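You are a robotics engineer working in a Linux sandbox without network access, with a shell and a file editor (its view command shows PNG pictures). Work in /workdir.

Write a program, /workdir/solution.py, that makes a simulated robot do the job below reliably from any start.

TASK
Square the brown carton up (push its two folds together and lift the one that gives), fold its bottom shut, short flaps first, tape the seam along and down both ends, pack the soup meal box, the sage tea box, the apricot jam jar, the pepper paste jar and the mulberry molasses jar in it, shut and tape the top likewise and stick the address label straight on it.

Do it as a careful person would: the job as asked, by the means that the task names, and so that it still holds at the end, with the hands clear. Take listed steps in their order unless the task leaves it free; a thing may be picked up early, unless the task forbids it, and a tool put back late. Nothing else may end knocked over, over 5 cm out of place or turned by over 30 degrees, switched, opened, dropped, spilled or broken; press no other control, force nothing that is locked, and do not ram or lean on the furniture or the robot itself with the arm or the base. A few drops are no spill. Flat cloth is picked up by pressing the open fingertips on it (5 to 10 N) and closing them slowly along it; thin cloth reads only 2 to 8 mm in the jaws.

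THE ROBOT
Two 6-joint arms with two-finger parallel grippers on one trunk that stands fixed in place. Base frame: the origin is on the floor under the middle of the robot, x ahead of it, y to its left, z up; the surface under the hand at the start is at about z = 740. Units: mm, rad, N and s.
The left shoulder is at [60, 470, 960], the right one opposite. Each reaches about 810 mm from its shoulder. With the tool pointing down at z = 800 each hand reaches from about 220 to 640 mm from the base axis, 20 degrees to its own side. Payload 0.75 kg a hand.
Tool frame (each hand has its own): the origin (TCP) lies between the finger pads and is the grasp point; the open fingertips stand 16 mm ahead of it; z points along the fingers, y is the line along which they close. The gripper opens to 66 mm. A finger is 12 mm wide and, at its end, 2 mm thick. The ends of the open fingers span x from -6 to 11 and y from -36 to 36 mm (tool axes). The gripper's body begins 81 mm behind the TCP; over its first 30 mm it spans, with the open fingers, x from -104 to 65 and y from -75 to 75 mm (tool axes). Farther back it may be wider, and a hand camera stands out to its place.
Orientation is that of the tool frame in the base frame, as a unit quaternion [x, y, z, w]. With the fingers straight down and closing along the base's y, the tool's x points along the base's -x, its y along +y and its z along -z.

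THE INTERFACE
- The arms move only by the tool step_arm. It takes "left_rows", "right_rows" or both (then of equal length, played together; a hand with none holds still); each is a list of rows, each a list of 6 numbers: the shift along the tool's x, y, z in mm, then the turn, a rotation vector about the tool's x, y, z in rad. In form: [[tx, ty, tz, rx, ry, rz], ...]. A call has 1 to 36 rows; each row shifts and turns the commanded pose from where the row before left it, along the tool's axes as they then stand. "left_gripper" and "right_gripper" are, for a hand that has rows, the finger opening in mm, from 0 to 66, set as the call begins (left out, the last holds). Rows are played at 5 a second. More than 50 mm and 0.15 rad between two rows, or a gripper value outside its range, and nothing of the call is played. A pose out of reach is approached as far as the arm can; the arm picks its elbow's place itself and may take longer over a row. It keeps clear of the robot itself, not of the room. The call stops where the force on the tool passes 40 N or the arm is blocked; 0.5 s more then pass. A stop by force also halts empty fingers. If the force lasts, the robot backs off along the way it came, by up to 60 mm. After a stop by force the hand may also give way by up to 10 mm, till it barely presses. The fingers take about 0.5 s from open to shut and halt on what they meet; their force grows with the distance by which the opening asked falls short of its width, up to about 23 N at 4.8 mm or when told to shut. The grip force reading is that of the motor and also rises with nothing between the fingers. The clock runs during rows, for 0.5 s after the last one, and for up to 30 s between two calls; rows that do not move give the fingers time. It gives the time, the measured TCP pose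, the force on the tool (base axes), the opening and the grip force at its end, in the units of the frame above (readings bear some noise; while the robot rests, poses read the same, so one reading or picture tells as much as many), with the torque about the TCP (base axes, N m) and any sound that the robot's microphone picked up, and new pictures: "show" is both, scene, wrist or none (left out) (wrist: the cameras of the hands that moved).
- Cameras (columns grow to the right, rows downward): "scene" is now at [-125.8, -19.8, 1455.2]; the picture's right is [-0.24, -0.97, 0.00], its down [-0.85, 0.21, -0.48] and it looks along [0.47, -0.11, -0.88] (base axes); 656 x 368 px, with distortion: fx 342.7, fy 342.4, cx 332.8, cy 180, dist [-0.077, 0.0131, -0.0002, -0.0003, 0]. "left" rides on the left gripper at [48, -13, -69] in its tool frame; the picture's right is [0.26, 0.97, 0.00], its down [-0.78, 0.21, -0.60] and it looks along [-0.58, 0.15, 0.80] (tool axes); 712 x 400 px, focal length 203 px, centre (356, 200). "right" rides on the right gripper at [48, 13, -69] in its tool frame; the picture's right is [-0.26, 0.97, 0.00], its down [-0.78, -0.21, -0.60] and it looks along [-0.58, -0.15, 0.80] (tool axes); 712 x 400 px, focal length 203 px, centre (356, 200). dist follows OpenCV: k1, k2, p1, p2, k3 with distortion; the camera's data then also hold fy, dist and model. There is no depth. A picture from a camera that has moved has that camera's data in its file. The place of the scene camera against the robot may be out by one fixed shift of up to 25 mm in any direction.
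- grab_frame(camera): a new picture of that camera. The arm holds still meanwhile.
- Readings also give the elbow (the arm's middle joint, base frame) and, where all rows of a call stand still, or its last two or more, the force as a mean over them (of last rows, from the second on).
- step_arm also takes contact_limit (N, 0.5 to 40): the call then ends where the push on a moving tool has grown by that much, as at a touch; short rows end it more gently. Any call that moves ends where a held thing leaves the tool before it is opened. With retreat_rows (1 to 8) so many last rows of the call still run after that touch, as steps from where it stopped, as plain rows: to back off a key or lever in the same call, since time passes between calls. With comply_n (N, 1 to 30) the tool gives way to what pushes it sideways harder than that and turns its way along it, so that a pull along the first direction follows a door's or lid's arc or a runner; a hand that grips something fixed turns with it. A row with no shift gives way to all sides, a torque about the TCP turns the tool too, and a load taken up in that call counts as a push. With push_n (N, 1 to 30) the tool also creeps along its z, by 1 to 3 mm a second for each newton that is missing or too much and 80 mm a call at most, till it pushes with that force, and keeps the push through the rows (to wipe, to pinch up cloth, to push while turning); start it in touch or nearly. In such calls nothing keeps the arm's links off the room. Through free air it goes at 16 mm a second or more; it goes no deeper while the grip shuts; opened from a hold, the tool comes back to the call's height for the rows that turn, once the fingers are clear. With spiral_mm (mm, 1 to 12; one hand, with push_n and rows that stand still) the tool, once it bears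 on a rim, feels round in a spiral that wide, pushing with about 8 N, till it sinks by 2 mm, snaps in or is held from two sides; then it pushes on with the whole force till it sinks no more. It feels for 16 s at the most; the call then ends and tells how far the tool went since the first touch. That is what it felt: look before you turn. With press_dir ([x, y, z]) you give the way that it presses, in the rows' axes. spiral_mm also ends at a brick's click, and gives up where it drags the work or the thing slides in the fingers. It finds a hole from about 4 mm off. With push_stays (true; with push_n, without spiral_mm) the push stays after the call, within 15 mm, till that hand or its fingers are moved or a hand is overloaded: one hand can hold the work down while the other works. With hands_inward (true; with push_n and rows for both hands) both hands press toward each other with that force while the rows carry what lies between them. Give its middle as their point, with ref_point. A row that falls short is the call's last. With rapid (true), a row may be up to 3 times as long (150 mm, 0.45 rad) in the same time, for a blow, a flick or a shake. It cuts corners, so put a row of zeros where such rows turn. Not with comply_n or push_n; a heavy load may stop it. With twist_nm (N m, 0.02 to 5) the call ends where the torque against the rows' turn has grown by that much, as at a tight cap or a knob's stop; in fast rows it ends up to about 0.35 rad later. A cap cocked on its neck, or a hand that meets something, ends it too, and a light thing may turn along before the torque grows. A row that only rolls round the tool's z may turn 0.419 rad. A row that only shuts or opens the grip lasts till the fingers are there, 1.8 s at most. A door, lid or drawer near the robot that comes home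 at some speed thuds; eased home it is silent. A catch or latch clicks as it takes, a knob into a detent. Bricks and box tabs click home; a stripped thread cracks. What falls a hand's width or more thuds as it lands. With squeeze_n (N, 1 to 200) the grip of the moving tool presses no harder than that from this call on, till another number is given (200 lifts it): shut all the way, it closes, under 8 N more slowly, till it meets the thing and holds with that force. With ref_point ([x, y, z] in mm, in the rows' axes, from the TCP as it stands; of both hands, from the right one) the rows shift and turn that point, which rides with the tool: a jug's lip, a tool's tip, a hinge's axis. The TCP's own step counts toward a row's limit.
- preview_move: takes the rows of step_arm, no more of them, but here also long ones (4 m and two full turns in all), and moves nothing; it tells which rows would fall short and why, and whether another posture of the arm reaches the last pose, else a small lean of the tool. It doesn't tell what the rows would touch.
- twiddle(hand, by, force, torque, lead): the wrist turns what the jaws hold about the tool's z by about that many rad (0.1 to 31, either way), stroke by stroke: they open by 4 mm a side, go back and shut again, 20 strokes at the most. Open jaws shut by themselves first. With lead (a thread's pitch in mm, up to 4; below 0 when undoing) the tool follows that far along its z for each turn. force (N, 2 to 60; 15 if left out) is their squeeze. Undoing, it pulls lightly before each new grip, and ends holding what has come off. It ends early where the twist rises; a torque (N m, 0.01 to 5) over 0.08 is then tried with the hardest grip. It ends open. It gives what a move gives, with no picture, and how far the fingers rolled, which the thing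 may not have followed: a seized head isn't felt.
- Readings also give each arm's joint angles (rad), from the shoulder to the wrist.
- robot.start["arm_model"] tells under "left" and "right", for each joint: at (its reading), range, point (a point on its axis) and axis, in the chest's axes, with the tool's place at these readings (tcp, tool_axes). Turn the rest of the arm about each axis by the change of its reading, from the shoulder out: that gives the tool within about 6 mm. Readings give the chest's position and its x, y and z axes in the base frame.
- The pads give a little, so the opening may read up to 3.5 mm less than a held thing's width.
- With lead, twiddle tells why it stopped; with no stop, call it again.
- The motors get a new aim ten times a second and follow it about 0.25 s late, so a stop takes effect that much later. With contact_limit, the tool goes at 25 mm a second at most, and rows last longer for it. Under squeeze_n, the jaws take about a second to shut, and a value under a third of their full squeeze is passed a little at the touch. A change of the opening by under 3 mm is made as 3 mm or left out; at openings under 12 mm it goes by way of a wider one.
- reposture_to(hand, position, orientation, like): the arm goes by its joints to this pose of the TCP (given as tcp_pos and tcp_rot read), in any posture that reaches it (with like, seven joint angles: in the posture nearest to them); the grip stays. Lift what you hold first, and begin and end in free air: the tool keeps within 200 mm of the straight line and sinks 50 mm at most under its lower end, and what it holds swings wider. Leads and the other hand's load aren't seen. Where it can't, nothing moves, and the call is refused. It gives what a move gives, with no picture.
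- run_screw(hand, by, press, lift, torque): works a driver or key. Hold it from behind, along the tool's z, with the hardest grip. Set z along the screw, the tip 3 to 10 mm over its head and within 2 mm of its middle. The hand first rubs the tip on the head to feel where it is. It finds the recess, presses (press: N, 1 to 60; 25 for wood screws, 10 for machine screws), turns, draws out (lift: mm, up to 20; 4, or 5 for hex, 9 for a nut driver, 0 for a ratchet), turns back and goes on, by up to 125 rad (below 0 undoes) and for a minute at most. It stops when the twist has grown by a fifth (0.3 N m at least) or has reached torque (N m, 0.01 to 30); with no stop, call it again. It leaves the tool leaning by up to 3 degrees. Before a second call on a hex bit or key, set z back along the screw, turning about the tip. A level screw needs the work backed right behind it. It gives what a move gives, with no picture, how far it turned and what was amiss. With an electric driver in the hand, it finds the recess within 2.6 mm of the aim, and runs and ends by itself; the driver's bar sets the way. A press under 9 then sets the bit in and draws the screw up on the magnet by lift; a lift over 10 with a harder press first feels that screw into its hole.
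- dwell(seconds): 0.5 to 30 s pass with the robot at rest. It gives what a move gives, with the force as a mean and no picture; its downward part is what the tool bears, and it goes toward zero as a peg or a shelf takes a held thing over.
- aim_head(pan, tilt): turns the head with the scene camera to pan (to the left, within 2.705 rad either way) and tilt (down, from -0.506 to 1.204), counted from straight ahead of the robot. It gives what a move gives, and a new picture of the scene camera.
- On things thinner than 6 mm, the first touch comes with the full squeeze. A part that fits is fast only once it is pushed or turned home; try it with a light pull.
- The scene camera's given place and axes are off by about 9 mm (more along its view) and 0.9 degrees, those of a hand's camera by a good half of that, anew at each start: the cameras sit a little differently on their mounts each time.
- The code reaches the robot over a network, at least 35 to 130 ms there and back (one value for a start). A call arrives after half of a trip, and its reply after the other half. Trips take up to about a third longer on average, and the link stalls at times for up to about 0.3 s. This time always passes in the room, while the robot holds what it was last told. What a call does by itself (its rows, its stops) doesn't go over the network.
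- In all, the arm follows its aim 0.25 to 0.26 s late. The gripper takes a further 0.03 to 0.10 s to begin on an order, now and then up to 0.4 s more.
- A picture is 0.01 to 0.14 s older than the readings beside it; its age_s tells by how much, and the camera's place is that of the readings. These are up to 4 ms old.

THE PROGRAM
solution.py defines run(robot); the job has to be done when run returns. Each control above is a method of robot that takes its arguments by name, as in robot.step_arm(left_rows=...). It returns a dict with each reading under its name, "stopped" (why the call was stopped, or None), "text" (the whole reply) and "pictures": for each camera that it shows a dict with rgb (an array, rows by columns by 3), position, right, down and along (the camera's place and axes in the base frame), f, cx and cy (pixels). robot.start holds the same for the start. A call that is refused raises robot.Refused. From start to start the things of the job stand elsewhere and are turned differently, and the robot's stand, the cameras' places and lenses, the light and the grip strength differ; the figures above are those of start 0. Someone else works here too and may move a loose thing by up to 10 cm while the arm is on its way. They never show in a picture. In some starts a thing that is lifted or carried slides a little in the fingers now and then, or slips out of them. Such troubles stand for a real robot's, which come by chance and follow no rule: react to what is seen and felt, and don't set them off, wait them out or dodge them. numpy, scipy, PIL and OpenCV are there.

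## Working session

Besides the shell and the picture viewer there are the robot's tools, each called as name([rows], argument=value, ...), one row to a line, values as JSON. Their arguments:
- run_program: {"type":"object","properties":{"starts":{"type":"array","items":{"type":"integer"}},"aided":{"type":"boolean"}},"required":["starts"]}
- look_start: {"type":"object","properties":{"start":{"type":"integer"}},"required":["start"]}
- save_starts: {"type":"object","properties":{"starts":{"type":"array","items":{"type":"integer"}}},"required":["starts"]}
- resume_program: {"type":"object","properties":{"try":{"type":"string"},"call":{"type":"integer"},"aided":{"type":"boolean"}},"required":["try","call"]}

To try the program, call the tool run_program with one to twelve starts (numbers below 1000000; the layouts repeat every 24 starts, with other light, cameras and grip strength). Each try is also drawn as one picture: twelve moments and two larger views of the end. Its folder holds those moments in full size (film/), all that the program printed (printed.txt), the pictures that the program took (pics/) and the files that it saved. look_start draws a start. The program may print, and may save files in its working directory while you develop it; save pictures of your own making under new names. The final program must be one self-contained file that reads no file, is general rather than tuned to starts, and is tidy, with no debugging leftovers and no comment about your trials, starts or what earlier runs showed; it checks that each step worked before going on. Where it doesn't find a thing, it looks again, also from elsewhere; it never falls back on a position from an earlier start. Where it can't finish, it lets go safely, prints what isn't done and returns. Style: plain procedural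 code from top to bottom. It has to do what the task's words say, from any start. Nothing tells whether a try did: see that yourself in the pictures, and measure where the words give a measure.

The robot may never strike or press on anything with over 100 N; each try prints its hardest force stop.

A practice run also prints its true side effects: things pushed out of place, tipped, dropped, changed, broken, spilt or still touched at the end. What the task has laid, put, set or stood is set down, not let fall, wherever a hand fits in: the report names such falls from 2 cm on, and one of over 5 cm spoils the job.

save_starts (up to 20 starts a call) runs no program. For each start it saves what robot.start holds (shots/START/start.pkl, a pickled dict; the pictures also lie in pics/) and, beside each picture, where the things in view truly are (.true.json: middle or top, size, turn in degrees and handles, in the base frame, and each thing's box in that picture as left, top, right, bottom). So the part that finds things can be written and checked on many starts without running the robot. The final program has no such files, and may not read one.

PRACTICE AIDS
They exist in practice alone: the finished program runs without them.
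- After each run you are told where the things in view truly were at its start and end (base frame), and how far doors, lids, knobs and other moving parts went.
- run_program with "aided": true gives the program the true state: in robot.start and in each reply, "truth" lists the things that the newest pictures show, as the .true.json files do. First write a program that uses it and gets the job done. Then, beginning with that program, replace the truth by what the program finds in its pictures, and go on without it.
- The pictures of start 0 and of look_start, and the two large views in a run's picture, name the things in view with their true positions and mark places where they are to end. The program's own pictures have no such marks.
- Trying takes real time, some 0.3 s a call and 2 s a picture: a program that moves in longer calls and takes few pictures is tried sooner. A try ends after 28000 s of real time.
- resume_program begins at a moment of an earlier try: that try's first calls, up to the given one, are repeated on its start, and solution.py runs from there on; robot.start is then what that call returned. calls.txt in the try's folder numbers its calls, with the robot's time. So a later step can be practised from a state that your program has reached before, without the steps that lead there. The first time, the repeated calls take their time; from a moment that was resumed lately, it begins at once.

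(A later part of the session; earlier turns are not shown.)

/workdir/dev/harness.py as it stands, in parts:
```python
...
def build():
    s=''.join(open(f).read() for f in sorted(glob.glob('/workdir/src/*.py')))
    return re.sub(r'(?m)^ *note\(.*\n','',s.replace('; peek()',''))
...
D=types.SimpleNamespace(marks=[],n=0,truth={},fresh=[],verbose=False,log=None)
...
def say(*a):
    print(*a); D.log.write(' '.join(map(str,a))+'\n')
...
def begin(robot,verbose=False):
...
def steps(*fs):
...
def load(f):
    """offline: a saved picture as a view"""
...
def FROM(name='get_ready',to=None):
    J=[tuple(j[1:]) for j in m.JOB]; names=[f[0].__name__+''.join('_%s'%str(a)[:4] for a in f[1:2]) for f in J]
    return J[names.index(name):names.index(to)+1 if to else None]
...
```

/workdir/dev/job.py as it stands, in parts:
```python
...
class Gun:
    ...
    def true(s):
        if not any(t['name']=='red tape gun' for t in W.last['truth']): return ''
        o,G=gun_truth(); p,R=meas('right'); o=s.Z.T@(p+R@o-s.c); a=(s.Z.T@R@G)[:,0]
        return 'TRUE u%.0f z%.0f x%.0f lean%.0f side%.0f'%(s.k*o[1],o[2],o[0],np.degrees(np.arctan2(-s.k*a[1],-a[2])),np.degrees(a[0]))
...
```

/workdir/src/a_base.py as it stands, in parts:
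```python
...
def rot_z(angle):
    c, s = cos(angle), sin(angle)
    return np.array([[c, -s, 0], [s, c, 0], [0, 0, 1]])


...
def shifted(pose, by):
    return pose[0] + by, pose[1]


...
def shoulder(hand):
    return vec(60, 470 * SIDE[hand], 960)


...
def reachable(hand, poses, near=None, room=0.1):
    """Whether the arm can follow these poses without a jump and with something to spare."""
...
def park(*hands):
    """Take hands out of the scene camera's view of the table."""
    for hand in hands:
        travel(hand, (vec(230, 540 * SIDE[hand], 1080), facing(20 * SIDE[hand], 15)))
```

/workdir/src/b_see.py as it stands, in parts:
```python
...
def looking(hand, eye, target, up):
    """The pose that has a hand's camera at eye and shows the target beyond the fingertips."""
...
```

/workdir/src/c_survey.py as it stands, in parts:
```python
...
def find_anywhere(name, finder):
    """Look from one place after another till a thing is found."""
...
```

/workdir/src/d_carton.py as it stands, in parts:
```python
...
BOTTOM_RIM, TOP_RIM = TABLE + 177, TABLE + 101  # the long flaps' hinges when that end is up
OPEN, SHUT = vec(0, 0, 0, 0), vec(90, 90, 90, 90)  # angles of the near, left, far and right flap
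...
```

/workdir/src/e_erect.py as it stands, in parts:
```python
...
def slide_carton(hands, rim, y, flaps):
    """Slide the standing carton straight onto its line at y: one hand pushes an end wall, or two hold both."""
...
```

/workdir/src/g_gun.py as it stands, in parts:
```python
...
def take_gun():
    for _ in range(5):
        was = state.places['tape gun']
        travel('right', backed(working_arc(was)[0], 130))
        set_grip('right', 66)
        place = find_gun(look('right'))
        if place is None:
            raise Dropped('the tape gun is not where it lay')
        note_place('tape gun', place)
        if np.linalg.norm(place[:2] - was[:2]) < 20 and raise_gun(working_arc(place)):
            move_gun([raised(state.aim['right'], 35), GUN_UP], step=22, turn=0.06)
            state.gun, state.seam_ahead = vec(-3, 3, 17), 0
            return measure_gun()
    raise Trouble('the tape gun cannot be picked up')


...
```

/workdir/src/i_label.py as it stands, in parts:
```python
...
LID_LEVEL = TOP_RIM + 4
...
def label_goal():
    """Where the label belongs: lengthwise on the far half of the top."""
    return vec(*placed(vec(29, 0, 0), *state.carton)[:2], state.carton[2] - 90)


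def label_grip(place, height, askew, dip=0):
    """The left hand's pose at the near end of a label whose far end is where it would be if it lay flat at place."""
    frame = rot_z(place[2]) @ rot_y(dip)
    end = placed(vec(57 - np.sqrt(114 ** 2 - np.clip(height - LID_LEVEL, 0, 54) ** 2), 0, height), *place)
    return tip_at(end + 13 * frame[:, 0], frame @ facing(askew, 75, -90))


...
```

```bash
cd /workdir; for r in 176_start14 177_start14 177_start38; do echo $r; sed -n '/^== survey/,$p' runs/$r/log.txt | grep -v "lag" | head -14 | cut -c1-120; done; sed -n '/^#84 /,/^#93 /p' runs/177_start38/log.txt | grep -v lag | cut -c1-120; cat src/i_label.py
```

```text
176_start14
== survey: call 49
#50 travel.swing l[321 182 889] F[-4  4  0] w66
#51 close_look.look
#52 close_look.look C[438, -266, 742] y-70 t0 bW178 lW2
#53 shift_good.pick_up l[325 185 834] F[ 1 -2  3] w66
#54 shift_good.pick_up l[326 185 827] F[ 1 -1  2] w66
#55 shift_good.pick_up l[325 185 790] F[ 1 -1  3] w66
#56 pick_up.set_grip l[325 185 790] F[-1 -1  5] w51
#57 shift_good.carry l[579 287 819] F[-11   3  -1] w51
#58 shift_good.set_down l[580 287 812] F[0 0 0] w51
#59 shift_good.set_down l[579 287 806] F[ 1 -1  1] w51
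#60 shift_good.set_down l[579 287 788] F[1 0 2] w51
#61 set_down.set_grip l[579 287 786] F[ 3 -1  2] w62
#62 shift_good.set_down l[580 288 864] F[-1  1 -3] w62
177_start14
== survey: call 49
#50 travel.swing l[321 184 890] F[-5  4  0] w66
#51 close_look.look
#52 close_look.look C[438, -266, 742] y-70 t0 bW178 lW2
#53 shift_good.pick_up l[323 185 834] F[ 1 -1  2] w66
#54 shift_good.pick_up l[324 184 827] F[1 0 2] w66
#55 shift_good.pick_up l[323 185 790] F[ 1 -1  3] w66
#56 pick_up.set_grip l[324 186 790] F[ 2 -2  8] w51
#57 shift_good.carry l[362 201 821] F[ 1 -1  0] w0 STOP stopped in row 6 (left hand): the held thing left the tool; the 
#58 travel.swing l[ 230  539 1081] F[3 2 3] w0
#59 travel.swing r[ 230 -540 1080] F[-2  1 -4] w66
#60 views_from_elsewhere.look C[438, -266, 742] y-70 t0 bW178
#61 travel.swing l[ 230  540 1080] F[ 1 -1  3] w0
#62 review_goods.look C[438, -266, 742] y-70 t0 bW178
177_start38
== survey: call 49
#50 travel.swing l[320 182 890] F[-3  6 -1] w66
#51 close_look.look
#52 close_look.look C[438, -266, 742] y-70 t0 bW178 lW2
#53 shift_good.pick_up l[323 186 835] F[ 1 -2  3] w66
#54 shift_good.pick_up l[324 187 828] F[0 0 2] w66
#55 shift_good.pick_up l[323 187 790] F[ 0 -1  2] w66
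#56 pick_up.set_grip l[323 187 789] F[ 0 -2  6] w51
#57 shift_good.carry l[351 198 821] F[ 1 -1  0] w0 STOP stopped in row 5 (left hand): the held thing left the tool; the 
#58 travel.swing l[ 230  539 1081] F[2 0 3] w0
#59 travel.swing r[ 230 -540 1080] F[-1  2 -3] w66
#60 views_from_elsewhere.look C[438, -266, 742] y-70 t0 bW178
#61 travel.swing l[ 230  540 1081] F[-4 -1 -4] w0
#62 review_goods.look C[438, -266, 742] y-70 t0 bW178
#84 close_look.look C[438, -266, 742] y-70 t0 lW2
#85 shift_good.pick_up l[329  -8 835] F[ 1 -2  2] w66
#86 shift_good.pick_up l[328  -7 827] F[ 0 -3  2] w66
#87 shift_good.pick_up l[328  -7 789] F[ 1 -1  2] w66
#88 pick_up.set_grip l[328  -7 788] F[ 3 -4  5] w51
#89 shift_good.carry l[348  26 837] F[-4  6  0] w0 STOP stopped in row 5 (left hand): the held thing left the tool; the 
#90 travel.swing l[ 229  539 1082] F[3 0 3] w0
#91 travel.swing r[ 230 -539 1081] F[3 0 2] w66
#92 views_from_elsewhere.look C[438, -266, 742] y-70 t0 bW178
#93 travel.swing l[ 230  541 1080] F[1 0 3] w0


# ---------------------------------------------------------------- the label

LID_LEVEL = TOP_RIM + 4
# The label as it hangs from the fingers, about the middle of its held end.
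HANGING = np.array([[(xa, -38.5, za), (xb, -38.5, zb), (xb, 38.5, zb), (xa, 38.5, za)]
                    for (xa, za), (xb, zb) in itertools.pairwise(((0, 0), (35, -14), (68, -33), (100, -54)))])


def label_goal():
    """Where the label belongs: lengthwise on the far half of the top."""
    return vec(*placed(vec(29, 0, 0), *state.carton)[:2], state.carton[2] - 90)


def label_grip(place, height, askew, dip=0):
    """The left hand's pose at the near end of a label whose far end is where it would be if it lay flat at place."""
    frame = rot_z(place[2]) @ rot_y(dip)
    end = placed(vec(57 - np.sqrt(114 ** 2 - np.clip(height - LID_LEVEL, 0, 54) ** 2), 0, height), *place)
    return tip_at(end + 13 * frame[:, 0], frame @ facing(askew, 75, -90))


def take_label():
    """Pinch the end of the label that stands out from its feeder and peel it off; tells how askew it is held."""
    def way(place, askew):
        return [shifted(label_grip(place, TABLE + 76, askew), rot_z(place[2]) @ vec(-back, 0, up))
                for back, up in ((55, 70), (25, 0), (0, 0), (3, 20), (15, 45), (50, 140))]

    def room(askew):
        if not reachable('left', way(was, askew), posture, 0.06):
            return -100
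        return min(8, *(clearance(hull(pose, 36), ['label']) for pose in way(was, askew))) + 0.01 * askew

    posture = vec(1.1, 0.8, 1.6, 1.2, -1, 0.7)
    for _ in range(4):
        was = find_anywhere('label', find_label)
        askew = max(range(-10, -66, -5), key=room)
        travel('left', way(was, askew)[0], posture)
        set_grip('left', 66)
        place = find_label(look('left'))
        if place is not None and (np.abs(place - was) < (15, 15, 6)).all():
            _, before, at, *peel = way(place, askew)
            go('left', before, step=12, grip=36)
            settle('left')
            go('left', at, step=5)
            set_grip('left', 0)
            go('left', peel, step=5)
            return askew
        park('left')
    raise Trouble('the label cannot be taken')


def lay_label(askew):
    """Hold the label over its place, line it up by the right hand's camera and lower it; tells if it was in hand."""
    def model(figures):
        x, y, yaw, height, twist = figures
        return [(view, placed(HANGING @ rot_x(twist).T + vec(-43, 0, LID_LEVEL + height), x, y, yaw), PAPER)]

    short = next((by for by in range(0, 120, 20) if reachable(
        'left', [label_grip(label_goal() + vec(8, by - 8, -3), LID_LEVEL + 6, askew, 8)], room=0.03)), 120)
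    if short:
        park('left')
        slide_carton(['right'], TOP_RIM, state.carton[1] + short + 15, SHUT)
    goal = aim = label_goal()
    travel('left', label_grip(aim, LID_LEVEL + 120, askew))
    above = vec(*goal[:2], LID_LEVEL + 45)
    travel('right', looking('right', above + vec(0, -50, 190), above, vec(0, -1, 0)))
    set_grip('right', 66)
    for _ in range(4):
        go('left', label_grip(aim, LID_LEVEL + 72, askew), step=6)
        settle('left')
        view = look('right')
        seen, share = max((fit(model, (*goal + vec(0, 0, turn), 76, -0.26 * askew), (15, 15, 10, 4, 4), (18, 9, 4, 3))
                           for turn in (0, -15, 15)), key=lambda result: result[1])
        note('hanging', seen[:3] - goal, seen[3:], share)
        if share < 0.4:
            return False
        aim = aim - (seen[:3] - goal)
        if (np.abs(seen[:3] - goal) < (4, 6, 2)).all():
            break
    stages = (54, 0), (40, 0), (25, 3), (15, 6), (6, 8)
    go('left', [label_grip(aim, LID_LEVEL + height, askew, dip) for height, dip in stages], step=3)
    return True


def press_label():
    """Dab the label down with the right hand, let the left one slip out from under it, and rub it all over."""
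    def aim(along, height=0, force=0):
        pose = tip_at(placed(vec(along, 0, LID_LEVEL + height), *goal), facing(goal[2] + 180, 35))
        return pressing('right', pose, vec(0, 0, -force))

    def dab(*spots):
        go('right', [aim(along, *stage) for along in spots for stage in ((18,), (0,), (0, 8), (0, 8), (18,))][:-1], step=5)

    goal = label_goal()
    travel('right', aim(45, 60))
    set_grip('right', 44)
    dab(45, 15, -15)
    pose, away = state.aim['left'], -rot_z(goal[2])[:, 0]
    go('left', raised(pose, 6), step=3, grip=14, wait=3)
    go('left', [shifted(pose, back * away + vec(0, 0, up)) for back, up in ((12, 8), (40, 12))], step=2)
    go('left', shifted(pose, 70 * away + vec(0, 0, 80)), step=15)
    go('right', aim(-15, 18), step=6)
    dab(-33, -49)
    hold = hold_shut(TOP_RIM, 90)
    for width, end in itertools.product((22, 58), (1, -1)):
        go('right', [raised(pose_now('right'), 15), aim(-10 * end, 18)], step=10, grip=width)
        go('right', [aim(-10 * end), aim(-10 * end, 0, 5), aim(56 * end, 0, 5)], step=5)
    go('right', raised(pose_now('right'), 70), step=10)
    lift_off(hold)
    park('right')


def stick_label():
    locate_carton(TOP_RIM, SHUT)
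    for _ in range(3):
        if lay_label(take_label()):
            break
        park('right', 'left')
    else:
        raise Trouble('the label does not stay in the fingers')
    press_label()
    locate_carton(TOP_RIM, SHUT)
    view, goal = look(), label_goal()
    seen, share = fit(lambda f: [(view, placed(LABEL + vec(0, 0, LID_LEVEL - LABEL[0, 0, 2]), *f), PAPER)],
                      goal, (12, 12, 8), (10, 6, 3))
    note('label', seen - goal, share)
    if share < 0.5 or (np.abs(seen - goal) > (15, 40, 7)).any():
        raise Trouble('the label does not sit straight on the top')
```

```bash
cd /workdir; for r in 174_start14 176_start14 177_start14 176_start38 177_start38; do echo $r $(sed -n '54,60p' runs/$r/calls.txt | awk '{printf "%s:%s ",$1,$2}'); done; grep -c "left the tool" runs/1[4-7]*/log.txt | grep -v ":0" | wc -l;  grep "left the tool" runs/1[4-7]*/log.txt | grep -v "fold_short" | cut -c1-110; sed -n '/^== fold_shut/,/^== tape/p' runs/177_start14/log.txt | grep -v "lag" | awk 'NR<175' | grep -i "taped\|heard\|fallen\|STOP\|gun \[" | cut -c1-170 | head -50
```

```text
174_start14 54:67.1 55:69.2 56:70.8 57:76.5 58:77.3 59:78.5 60:80.0
176_start14 54:69.0 55:71.1 56:72.7 57:78.5 58:79.2 59:80.5 60:82.0
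177_start14 54:68.4 55:70.6 56:72.1 57:74.4 58:76.5 59:77.2 60:77.3
176_start38 54:69.8 55:72.0 56:73.6 57:79.4 58:80.1 59:81.1 60:82.3
177_start38 54:68.2 55:70.4 56:72.0 57:74.0 58:76.0 59:76.8 60:76.9
54
runs/142_start10/log.txt:#194 fold_shut.bend_long_flaps r[ 396 -209  976] F[-1 -1  2] w0 STOP stopped in row 1
runs/146_start31/log.txt:#266 fold_shut.bend_long_flaps r[ 393 -206  975] F[ 0 -1  2] w0 STOP stopped in row 1
runs/149_start33/log.txt:#510 tape.take_gun r[ 378 -482 1205] F[ 1 -1  1] w0 heard: thud STOP stopped in row 1
runs/149_start34/log.txt:#197 fold_shut.bend_long_flaps r[ 423 -209  987] F[ 1 -1  0] w0 STOP stopped in row 6
runs/149_start50/log.txt:#450 fold_shut.bend_long_flaps r[ 476 -193  909] F[-2 -1  0] w0 STOP stopped in row 8
runs/150_start34/log.txt:#541 tape.put_gun_back r[ 438 -578  922] F[-3  0 -2] w0 STOP stopped in row 26 (right
runs/153_start48/log.txt:#576 tape.put_gun_back r[ 454 -515 1148] F[ 1  0 -1] w0 heard: thud STOP stopped in r
runs/153_start52/log.txt:#224 tape_seam.lead_gun l[ 350 -165  936] F[-2  8  0] w40 r[ 360 -492 1105] F[ 1 -2  
runs/162_start49/log.txt:#272 raise_gun.move_gun r[ 172 -110  902] F[ 0 -2  0] w4 STOP stopped in row 7 (right
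runs/164_start54/log.txt:#238 fold_shut.bend_long_flaps r[ 390 -207  943] F[ 1 -1  2] w0 STOP stopped in row 1
runs/170_start79/log.txt:#240 fold_shut.leave_short_flap r[ 313 -278  940] F[ 0 -2  7] w38 STOP stopped in row
runs/170_start81/log.txt:#393 stow.carry l[494 287 897] F[0 0 0] w0 STOP stopped in row 5 (left hand): the hel
runs/177_start14/log.txt:#57 shift_good.carry l[362 201 821] F[ 1 -1  0] w0 STOP stopped in row 6 (left hand):
runs/177_start38/log.txt:#57 shift_good.carry l[351 198 821] F[ 1 -1  0] w0 STOP stopped in row 5 (left hand):
runs/177_start38/log.txt:#89 shift_good.carry l[348  26 837] F[-4  6  0] w0 STOP stopped in row 5 (left hand):
      gun [-1.5  3.1 16.6  0.6  0.   0. ] 0.50
      gun [-1.3  2.  16.5  0.1 -2.9 -0.7] 0.65
#306 lead_gun.move_gun l[ 297 -161  935] F[-2 10 21] w40 r[ 361  -92 1148] F[6 9 2] w22 heard: rip, rip
      gun [-0.7  3.9 15.7  0.5 -3.2 -0.7] 0.66
#311 lead_gun.move_gun l[ 295 -162  935] F[-2  5 20] w40 r[ 363 -171 1162] F[-2 -2  2] w22 heard: rip
#312 lead_gun.move_gun l[ 297 -160  934] F[-2  3 21] w40 r[ 357 -371 1140] F[3 2 9] w23 heard: rip, rip, rip, rip, rip
#313 lead_gun.move_gun l[ 297 -161  935] F[-2  2 22] w40 r[ 360 -441 1124] F[1 2 7] w23 heard: rip, rip
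      gun [ 3.5  6.4 24.6  4.8 -1.  -0.2] 0.39
#321 lead_gun.move_gun l[ 348 -168  935] F[-2 -4 22] w40 r[ 371 -517 1032] F[-1  1 -2] w23 heard: snap
      gun [  9.3  22.2  22.8  -6.   13.8 -10.1] 0.32
      gun [ 9.  22.8 23.  -5.9  0.   0. ] 0.42
      gun [ 8.7 24.7 22.2 -2.6  0.   0. ] 0.74
#351 is_taped.look C[287, -158, 866] y-89 t90 fB90 rB90 rW89
      taped .############################################
      taped ############
      taped ............
      gun [-3.1  5.5 18.4  0.5  0.   0. ] 0.57
      gun [-2.   2.9 17.8 -0.1 -1.7  0.3] 0.50
#400 lead_gun.move_gun l[ 299 -152  935] F[ 0  2 22] w40 r[ 362  -83 1148] F[7 9 2] w22 heard: rip, rip
      gun [ 0.6 12.6 17.8 -0.3 -1.1 -0.6] 0.63
#405 lead_gun.move_gun l[ 300 -152  935] F[ 1  2 22] w40 r[ 363 -165 1170] F[-2 -3  5] w22 heard: rip
#406 lead_gun.move_gun l[ 301 -152  935] F[ 0 -5 24] w40 r[ 359 -369 1147] F[2 2 8] w23 heard: rip, rip, rip, rip, rip, rip
#407 lead_gun.move_gun l[ 301 -151  934] F[-1 -4 24] w40 r[ 361 -438 1129] F[1 2 8] w23 heard: rip, rip
      gun [ 0.2 15.8 17.2  0.1 -3.9  0.8] 0.48
#414 lead_gun.move_gun l[ 350 -158  935] F[-1  4 18] w40 r[ 358 -496 1036] F[ 0 -8 -1] w23 heard: rip, rip
#416 lead_gun.move_gun l[ 350 -158  935] F[ 2 -7 21] w40 r[ 358 -455 1074] F[ 1 -7 -9] w23 heard: snap
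      gun [ 1.1 18.2 15.3 -2.6  0.   0. ] 0.63
```

```bash
cd /workdir; sed -n 70p src/i_label.py; for r in 177_start14 177_start38 176_start40 174_start16; do echo $r; grep -n "hanging\|^label" runs/$r/log.txt; done; sed -n '/^#722 /,$p' runs/177_start14/log.txt | grep -v "lag" | cut -c1-130; sed -n '/^def inverse/,/^def reachable/p' src/a_base.py; grep -h hanging runs/1[5-7]*/log.txt | awk '{print}' | cut -c9-40 | head -70 | tr '\n' ' '
```

```text
        go('left', label_grip(aim, LID_LEVEL + 72, askew), step=6)
177_start14
177_start38
1105:hanging [  0.2 -14.4  -1.2] [86.5 13.6] 0.8809523809523809
1114:hanging [1.9 0.2 0.4] [85.4 11.8] 0.8809523809523809
1167:label [-1.2  6.7 -0.4] 1.0
176_start40
1182:hanging [ -4.  -10.2  -0.9] [86.7 11.5] 0.8809523809523809
1189:hanging [0.2 1.  0.6] [82.5 10.7] 0.9047619047619048
1242:label [ 3.1  5.4 -1.2] 1.0
174_start16
1083:hanging [ -1.7 -13.9  -2.2] [83.4 10. ] 0.9285714285714286
1088:hanging [ 1.1 -1.   0.6] [84.   9.5] 0.9285714285714286
1141:label [-1.9  7.1 -1.3] 1.0
#722 views_from_elsewhere.look C[433, -183, 792] y-90 t90 bT90 rT90 rW89
      share 0.98
      carton [ 361. -184.    1.] skew -1 [90. 90. 88. 90.] cerr ?
#723 views_from_elsewhere.look C[433, -183, 792] y-90 t90 bT90 rT90 rW89
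#724 travel.swing l[472 -47 890] F[-3  7  4] w66
#725 take_label.set_grip l[473 -47 889] F[-4  7  2] w66
#726 take_label.look
#727 take_label.look C[433, -183, 792] y-90 t90 bT90 bW90 fT90 lB89 lT90 lW89 rT90 rW89
#728 stick_label.take_label l[504 -39 821] F[-5  5  3] w36
#729 stick_label.take_label l[527 -33 819] F[-5  6  4] w36
#730 take_label.set_grip l[529 -35 823] F[-6  7  6] w0
#731 stick_label.take_label l[480 -47 959] F[ 6 -7 -4] w0
#731 REFUSED ['stick_label', 'lay_label', 'park', 'travel', 'swing'] it found no way there; nothing moved
#731 REFUSED ['stick_label', 'lay_label', 'park', 'travel', 'swing', 'swing'] it found no way there; nothing moved
#732 swing.swing l[ 544  103 1049] F[ 7 -4 -3] w0
#733 swing.swing l[ 516  283 1093] F[ 6 -2  2] w0
#734 swing.swing l[ 229  540 1081] F[3 0 3] w0
#735 travel.swing r[ 365 -407  840] F[ 0 -1  2] w66
#736 slide_carton.set_grip r[ 365 -407  840] F[ 1 -1  3] w66
#737 lay_label.slide_carton r[ 363 -321  801] F[ 4  0 -4] w66
#738 lay_label.slide_carton r[ 362 -177  799] F[-4 -5  3] w66
#739 lay_label.slide_carton r[ 361 -271  840] F[ 3  1 -5] w66
#740 travel.swing r[ 229 -540 1082] F[ 0  0 -3] w66
#741 views_from_elsewhere.look C[432, -49, 792] y-90 t90
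      share 1.00
      carton [359. -47.  -0.] skew 0 [90. 90. 90. 90.] cerr ?
#741 REFUSED ['stick_label', 'lay_label', 'travel', 'swing'] it found no way there; nothing moved
#742 swing.swing l[ 465  303 1115] F[-7  0 -4] w0
#743 swing.swing l[397  -7 970] F[-4  3  1] w0
#744 travel.swing r[387 -93 996] F[-5 -4 -1] w66
#745 lay_label.set_grip r[387 -92 995] F[-3 -5  0] w66
FAILED stick_label Trouble("a place is out of the left arm's reach") [('stick_label', 117), ('lay_label', 70), ('go', 324), ('_log
== failed: call 745
#746 look C[432, -49, 792] y-90 t90 bT90 bW90 fT90 lB89 lT89 lW89 rT89 rW89
get_ready 3 calibrate 48 survey 49 clear_goods 176 square_up 228 stand_bottom_up 240 fold_shut 281 tape 441 turn_over 459 stand_to
def inverse(hand, pose, near=None):
    """Joint angles for a pose, with the wrist's posture nearest to near; None if well out of reach."""
    wrist = pose[0] - HAND * pose[1][:, 2] - shoulder(hand)
    reach = np.linalg.norm(wrist)
    if not 60 < reach < UPPER_ARM + FOREARM + 14:
        return None
    pan, tilt = np.arctan2(wrist[1], wrist[0]), np.arccos(wrist[2] / reach)
    reach = min(reach, UPPER_ARM + FOREARM - 1.5)
    tilt -= np.arccos((UPPER_ARM ** 2 + reach ** 2 - FOREARM ** 2) / (2 * UPPER_ARM * reach))
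    bend = np.arccos((reach ** 2 - UPPER_ARM ** 2 - FOREARM ** 2) / (2 * UPPER_ARM * FOREARM))
    m = (rot_z(np.degrees(pan)) @ rot_y(np.degrees(tilt + bend))).T @ pose[1]
    a, b, c = np.arctan2(m[1, 2], m[0, 2]), np.arccos(np.clip(m[2, 2], -1, 1)), np.arctan2(m[2, 1], -m[2, 0])
    mirror = vec(-1, 1, 1, -1, 1, -1) if hand == 'left' else 1
    plain = vec(pan, tilt - CRANK, bend + CRANK, a, b, c) * mirror
    flipped = wrap(vec(pan, tilt - CRANK, bend + CRANK, a + np.pi, -b, c + np.pi), 2 * np.pi) * mirror
    if near is None or np.abs(plain - near).sum() < np.abs(flipped - near).sum():
        return plain
    return flipped


def joint_room(joints):
    """How far the nearest joint is from its stop."""
    if joints is None:
        return -1
    return min((joints - JOINT_RANGE[:, 0]).min(), (JOINT_RANGE[:, 1] - joints).min())


def reachable(hand, poses, near=None, room=0.1):
[ 1.  -7.7  0. ] [80.1  3. ] 0.9 [-1.5  0.4  0. ] [79.5  2.6] 0.9 [ 1.8 -3.8 -0.6] [80.9  2.7] 0.9 [-2.2 -4.1 -0.8] [76.9  2.3] 0.9 [ 3.7 -5.1  1.2] [82.9  5.9] 0.9 [ -1.4 -10.   -0.6] [80.5  2.8]  [0.5 0.6 0.1] [81.2  2.3] 0.9761 [-0.3 -2.8 -0.7] [84.1  3.2] 0.9 [ 2.7 -4.9  0.3] [79.5  1.8] 0.9 [-1.4 -7.8 -0.5] [80.7  3. ] 0.9 [-2.  -0.8 -0.3] [80.1  3.4] 0.9 [ 5.4 -6.1 -0.3] [78.4  3.4] 0.9 [-2.5 -2.1 -0. ] [80.4  3.6] 0.9 [ 1.1 -4.5 -0.4] [81.2  3.3] 0.9 [ 4.1 -5.3 -0.4] [85.5  7. ] 0.9 [-0.9  1.1  0. ] [82.5  6.4] 0.9 [ 1.4 -7.4 -0.6] [81.8  1.6] 0.9 [1.  0.9 0.4] [80.2  1.1] 0.9523 [ -1.1 -12.6   0.3] [81.7  5.5]  [ 0.3 -1.4  0. ] [82.7  5.3] 0.9 [ 6.7 -4.3 -0.4] [82.2  3.5] 0.9 [-1.2  0.5 -0.2] [80.2  2.8] 0.9 [ 1.2 -6.6 -0.3] [81.3  2.3] 0.9 [-0.4 -1.2 -0.1] [81.8  2.1] 0.9 [ 1.5 -5.2 -0.9] [83.2  2.9] 0.9 [ 1.2 -7.6  0.1] [80.6  2.1] 0.9 [-1.3 -1.2 -0.1] [80.9  2.1] 0.9 [ 1.1 -5.6 -0.2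] [80.9  2.9] 0.9 [ 3.5 -6.1 -0.6] [78.8  2.6] 0.9 [0.3 0.2 0.3] [80.6  2.7] 0.9523 [ 1.  -5.6 -0.4] [80.3  2.3] 0.9 [-3.4 -4.3 -0.9] [81.5  3. ] 0.9 [ -1.7 -13.9  -2.2] [83.4 10. ]  [ 1.1 -1.   0.6] [84.   9.5] 0.9 [ -4.  -10.2  -0.9] [86.7 11.5]  [0.2 1.  0.6] [82.5 10.7] 0.9047 [  0.2 -14.4  -1.2] [86.5 13.6]  [1.9 0.2 0.4] [85.4 11.8] 0.8809 
```

```bash
cd /workdir; cat > tmp/lb.py <<'E'
import sys; sys.path.insert(0,'/workdir/dev')
from harness import *
s=pickle.load(open('/workdir/runs/177_start14/st/0721.pkl','rb')); vars(state).update(s['state'])
def wr(h,p): return np.linalg.norm(p[0]-HAND*p[1][:,2]-shoulder(h))
print(UPPER_ARM+FOREARM)
for askew in (-35,-45,-55,-65):
  for y in (-180,-110,-50,0,50,100):
    state.carton=vec(360,y,0); g=label_goal()
    above = vec(*g[:2], LID_LEVEL + 45)
    P=[label_grip(g+vec(8,-8,-3),LID_LEVEL+h,askew,d) for h,d in((6,8),(72,0),(120,0))]
    print(askew,y,[int(wr('left',p)) for p in P],[reachable('left',[p],room=0.03) for p in P],[reachable('right',[looking('right',above+vec(0,-b,u),above,vec(0,-1,0))]) for b,u in((50,190),(90,175),(130,150))])
posture = vec(1.1, 0.8, 1.6, 1.2, -1, 0.7)
for was in (vec(582,-34,15),vec(570,-65,0),vec(607,32,-10),vec(620,-60,20),vec(620,-80,-20)):
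    def way(place, askew):
        return [shifted(label_grip(place, TABLE + 76, askew), rot_z(place[2]) @ vec(-back, 0, up))
                for back, up in ((55, 70), (25, 0), (0, 0), (3, 20), (15, 45), (50, 140))]
    print(was,[a for a in range(-10,-81,-5) if reachable('left', way(was, a), posture, 0.06)])
E
python3 tmp/lb.py; grep -h "address label" shots/*/pics/*scene*.true.json | head -0; python3 - <<'E'
import json,glob
out={}
for f in glob.glob('/workdir/shots/*/**/*scene*.true.json',recursive=True):
    s=int(f.split('/')[3])%24
    d=json.load(open(f)); d=d if isinstance(d,list) else d.get('things',d)
    t={x['name']:x for x in d}
    if 'address label' in t: out[s]=([int(v) for v in t['address label']['centre'][:2]],int(t['address label']['yaw'])+90, int(t['red tape gun']['centre'][1]) if 'red tape gun' in t else None)
print(sorted(out.items()))
E
```

```text
605.9
-35 -180 [655, 657, 660] [False, False, False] [True, True, True]
-35 -110 [608, 610, 613] [False, False, False] [True, True, True]
-35 -50 [572, 573, 576] [True, True, True] [True, True, True]
-35 0 [545, 546, 549] [True, True, True] [True, True, True]
-35 50 [521, 522, 525] [True, True, True] [True, True, True]
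-35 100 [501, 501, 505] [True, True, True] [True, True, True]
-45 -180 [692, 694, 696] [False, False, False] [True, True, True]
-45 -110 [645, 646, 649] [False, False, False] [True, True, True]
-45 -50 [608, 609, 612] [False, False, False] [True, True, True]
-45 0 [580, 581, 584] [True, True, True] [True, True, True]
-45 50 [556, 557, 560] [True, True, True] [True, True, True]
-45 100 [535, 535, 539] [True, True, True] [True, True, True]
-55 -180 [728, 730, 732] [False, False, False] [True, True, True]
-55 -110 [680, 682, 685] [False, False, False] [True, True, True]
-55 -50 [643, 644, 647] [False, False, False] [True, True, True]
-55 0 [614, 615, 618] [False, False, False] [True, True, True]
-55 50 [589, 590, 593] [False, True, True] [True, True, True]
-55 100 [566, 567, 570] [True, True, True] [True, True, True]
-65 -180 [762, 764, 767] [False, False, False] [True, True, True]
-65 -110 [714, 716, 718] [False, False, False] [True, True, True]
-65 -50 [675, 677, 680] [False, False, False] [True, True, True]
-65 0 [646, 647, 650] [False, False, False] [True, True, True]
-65 50 [619, 620, 623] [False, False, False] [True, True, True]
-65 100 [595, 596, 599] [False, False, False] [True, True, True]
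[582. -34.  15.] [-25, -30, -35, -40, -45, -50, -55, -60, -65, -70, -75, -80]
[570. -65.   0.] [-15, -20, -25, -30, -35, -40, -45, -50, -55, -60, -65, -70, -75, -80]
[607.  32. -10.] [-10, -15, -20, -25, -30, -35, -40, -45, -50, -55, -60, -65, -70, -75, -80]
[620. -60.  20.] [-50, -55, -60, -65, -70, -75, -80]
[620. -80. -20.] [-10, -15, -20, -25, -30, -35, -40, -45]
[(0, ([520, -15], 0, None)), (1, ([520, 85], 0, None)), (2, ([646, 110], 28, None)), (3, ([595, 72], 29, None)), (4, ([520, 62], -22, None)), (5, ([595, 32], -5, None)), (6, ([614, 46], 21, None)), (7, ([530, -17], -7, None)), (8, ([551, 75], 12, None)), (9, ([570, 135], 0, None)), (10, ([603, 50], -27, None)), (11, ([541, 67], -2, None))]
```

```bash
cd /workdir; python3 - <<'E'
p='src/i_label.py'; s=open(p).read()
s=s.replace("""    for _ in range(4):
        was = find_anywhere('label', find_label)
        askew = max(range(-10, -66, -5), key=room)
""","""    for _ in range(5):
        was = find_anywhere('label', find_label)
        askew = max(range(-10, -56, -5), key=room)
        if askew < -35 and state.carton[1] > -230:  # the carton is in the hand's way
            slide_carton(['left'], TOP_RIM, -290, SHUT)
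            continue
""")
s=s.replace("""    short = next((by for by in range(0, 120, 20) if reachable(
        'left', [label_grip(label_goal() + vec(8, by - 8, -3), LID_LEVEL + 6, askew, 8)], room=0.03)), 120)
    if short:
        park('left')
        slide_carton(['right'], TOP_RIM, state.carton[1] + short + 15, SHUT)
""","""    def in_reach(shift):
        place = label_goal() + vec(8, shift - 8, -3)
        return reachable('left', [label_grip(place, LID_LEVEL + height, askew, 8) for height in (6, 120)], room=0.03)

    if not in_reach(0):
        park('left')
        slide_carton(['right'], TOP_RIM, state.carton[1] + 15 + next(filter(in_reach, range(20, 380, 20)), 380), SHUT)
""")
open(p,'w').write(s)
E
python3 dev/lint.py; cat > solution.py <<'E'
import sys; sys.path.insert(0,'/workdir/dev')
from harness import *
def run(robot):
    begin(robot); steps(*FROM('stick_label')); say(*D.marks)
E
cat src/d_carton.py | sed -n '/^def note_carton/,$p'
```

```text
unused []
state never set set() | long lines 0 | size 98323 lines 2120
def note_carton(top, spread=0):
    state.things['carton'] = block(state.carton, state.carton[2], (80 + spread, 115 + spread), top)


def locate_carton(rim, upper=OPEN, lower=None, loose=3):
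    """Measure the carton's place; tells its skew and the angles of its upper flaps, which may be loose degrees off."""
    def model(figures):
        return [(view, placed(carton_faces(rim, figures[4:], lower, figures[3]), *figures[:3]), CARD_IN_ANY_LIGHT)]

    lower = (SHUT if rim == TOP_RIM else OPEN) if lower is None else lower
    for view in views_from_elsewhere():
        guess = match_carton(view, carton_faces(rim, upper, lower, 0), state.carton)
        figures, share = max((fit(model, (*guess, 0, *upper), (15, 15, 8, 15 if rim is LYING else 3, *[loose] * 4), reaches)
                              for reaches in ((16, 9, 5, 3), (7, 5, 3))), key=lambda result: result[1])
        note('      share %.2f' % share)
        if share > (0.5 if view.shot.name == 'scene' else 0.75):
            state.carton = figures[:3]
            faces = carton_faces(rim, figures[4:], lower, figures[3]).reshape(-1, 3)
            low, high = faces.min(0), faces.max(0)
            state.things['carton'] = block(placed((low + high) / 2, *state.carton), figures[2], (high - low)[:2] / 2, high[2])
            return figures[3], figures[4:]
    raise Trouble('the carton is not as it should be')
```

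resume_program(try="runs/174_start16", call=615, aided=true)

```text
start 16: the program ran to its end; ended at 1380 s after 71 calls; force stops 0; side effects: none; picture: runs/178_start16/film.png
truly, at the start (base frame, mm): brown carton middle [445.0, -275.0, 742.0], turned -90.0 degrees; soup meal box middle [455.0, -85.0, 754.0], turned -90.0 degrees; brown carton inside top [400.0, -275.0, 818.0], turned -90.0 degrees; sage tea box middle [452.0, 31.0, 753.0], turned 57.0 degrees; apricot jam jar middle [340.0, -100.0, 770.0], turned -90.0 degrees; pepper paste jar middle [334.0, 30.0, 770.0], turned -124.0 degrees; mulberry molasses jar middle [317.0, 144.0, 770.0], turned 124.0 degrees; address label middle [570.0, -65.0, 815.0], turned -90.0 degrees; brown carton back wall middle [445.0, -425.0, 751.0], turned to 178.0 degrees (shut 90.0, open 0.0); brown carton back top flap middle [534.0, -425.0, 751.0], turned to 0.0 degrees (shut 90.0, open 0.0); brown carton left wall middle [445.0, -240.0, 748.0], turned to 2.0 degrees (shut 90.0, open 0.0); brown carton back bottom flap middle [356.0, -425.0, 751.0], turned to 0.0 degrees (shut 90.0, open 0.0); brown carton front top flap middle [534.0, -275.0, 742.0], turned to 0.0 degrees (shut 90.0, open 0.0); brown carton left top flap middle [530.0, -240.0, 748.0], turned to 0.0 degrees (shut 90.0, open 0.0); brown carton front bottom flap middle [356.0, -275.0, 742.0], turned to 0.0 degrees (shut 90.0, open 0.0); brown carton left bottom flap middle [360.0, -240.0, 748.0], turned to 0.0 degrees (shut 90.0, open 0.0)
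truly, at the end (base frame, mm): brown carton middle [423.0, -193.0, 792.0], turned -89.0 degrees; address label middle [374.0, -191.0, 845.0], turned -179.0 degrees; brown carton right top flap middle [347.0, -267.0, 839.0], turned to 90.0 degrees (shut 90.0, open 0.0); brown carton right wall middle [347.0, -305.0, 792.0], turned to 89.9 degrees (shut 90.0, open 0.0); red tape gun middle [472.0, -658.0, 769.0], turned 11.0 degrees; brown carton back top flap middle [307.0, -194.0, 843.0], turned to 90.3 degrees (shut 90.0, open 0.0)
truly, parts that move: brown carton back wall turns from 90 (shut) to 0 (open) degrees: 178 at the start, 45 to 178 on the way, 90.1 at the end; brown carton back top flap turns from 90 (shut) to 0 (open) degrees: 0 at the start, -93.7 to 90.3 on the way, 90.3 at the end; brown carton left wall turns from 90 (shut) to 0 (open) degrees: 2 at the start, 2 to 135.1 on the way, 89.9 at the end; brown carton back bottom flap turns from 90 (shut) to 0 (open) degrees: 0 at the start, -16.4 to 90.4 on the way, 90 at the end; brown carton front top flap turns from 90 (shut) to 0 (open) degrees: 0 at the start, -94.1 to 90.3 on the way, 90.2 at the end; brown carton left top flap turns from 90 (shut) to 0 (open) degrees: 0 at the start, -102.9 to 104.9 on the way, 89.9 at the end; brown carton front bottom flap turns from 90 (shut) to 0 (open) degrees: 0 at the start, 0 to 90.3 on the way, 90 at the end; brown carton left bottom flap turns from 90 (shut) to 0 (open) degrees: 0 at the start, 0 to 104.8 on the way, 89.7 at the end
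stick_label 683
```

```bash
cd /workdir; cat > mk <<'E'
#!/bin/bash
python3 -c "import sys; sys.path.insert(0,'dev'); import harness; open('solution.py','w').write(harness.build())"; cp solution.py tmp/solution_v$1.py; python3 dev/lint.py; python3 -m py_compile solution.py; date
E
chmod +x mk; ./mk 3
```

```text
unused []
state never set set() | long lines 0 | size 98323 lines 2120
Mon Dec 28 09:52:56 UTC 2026
```

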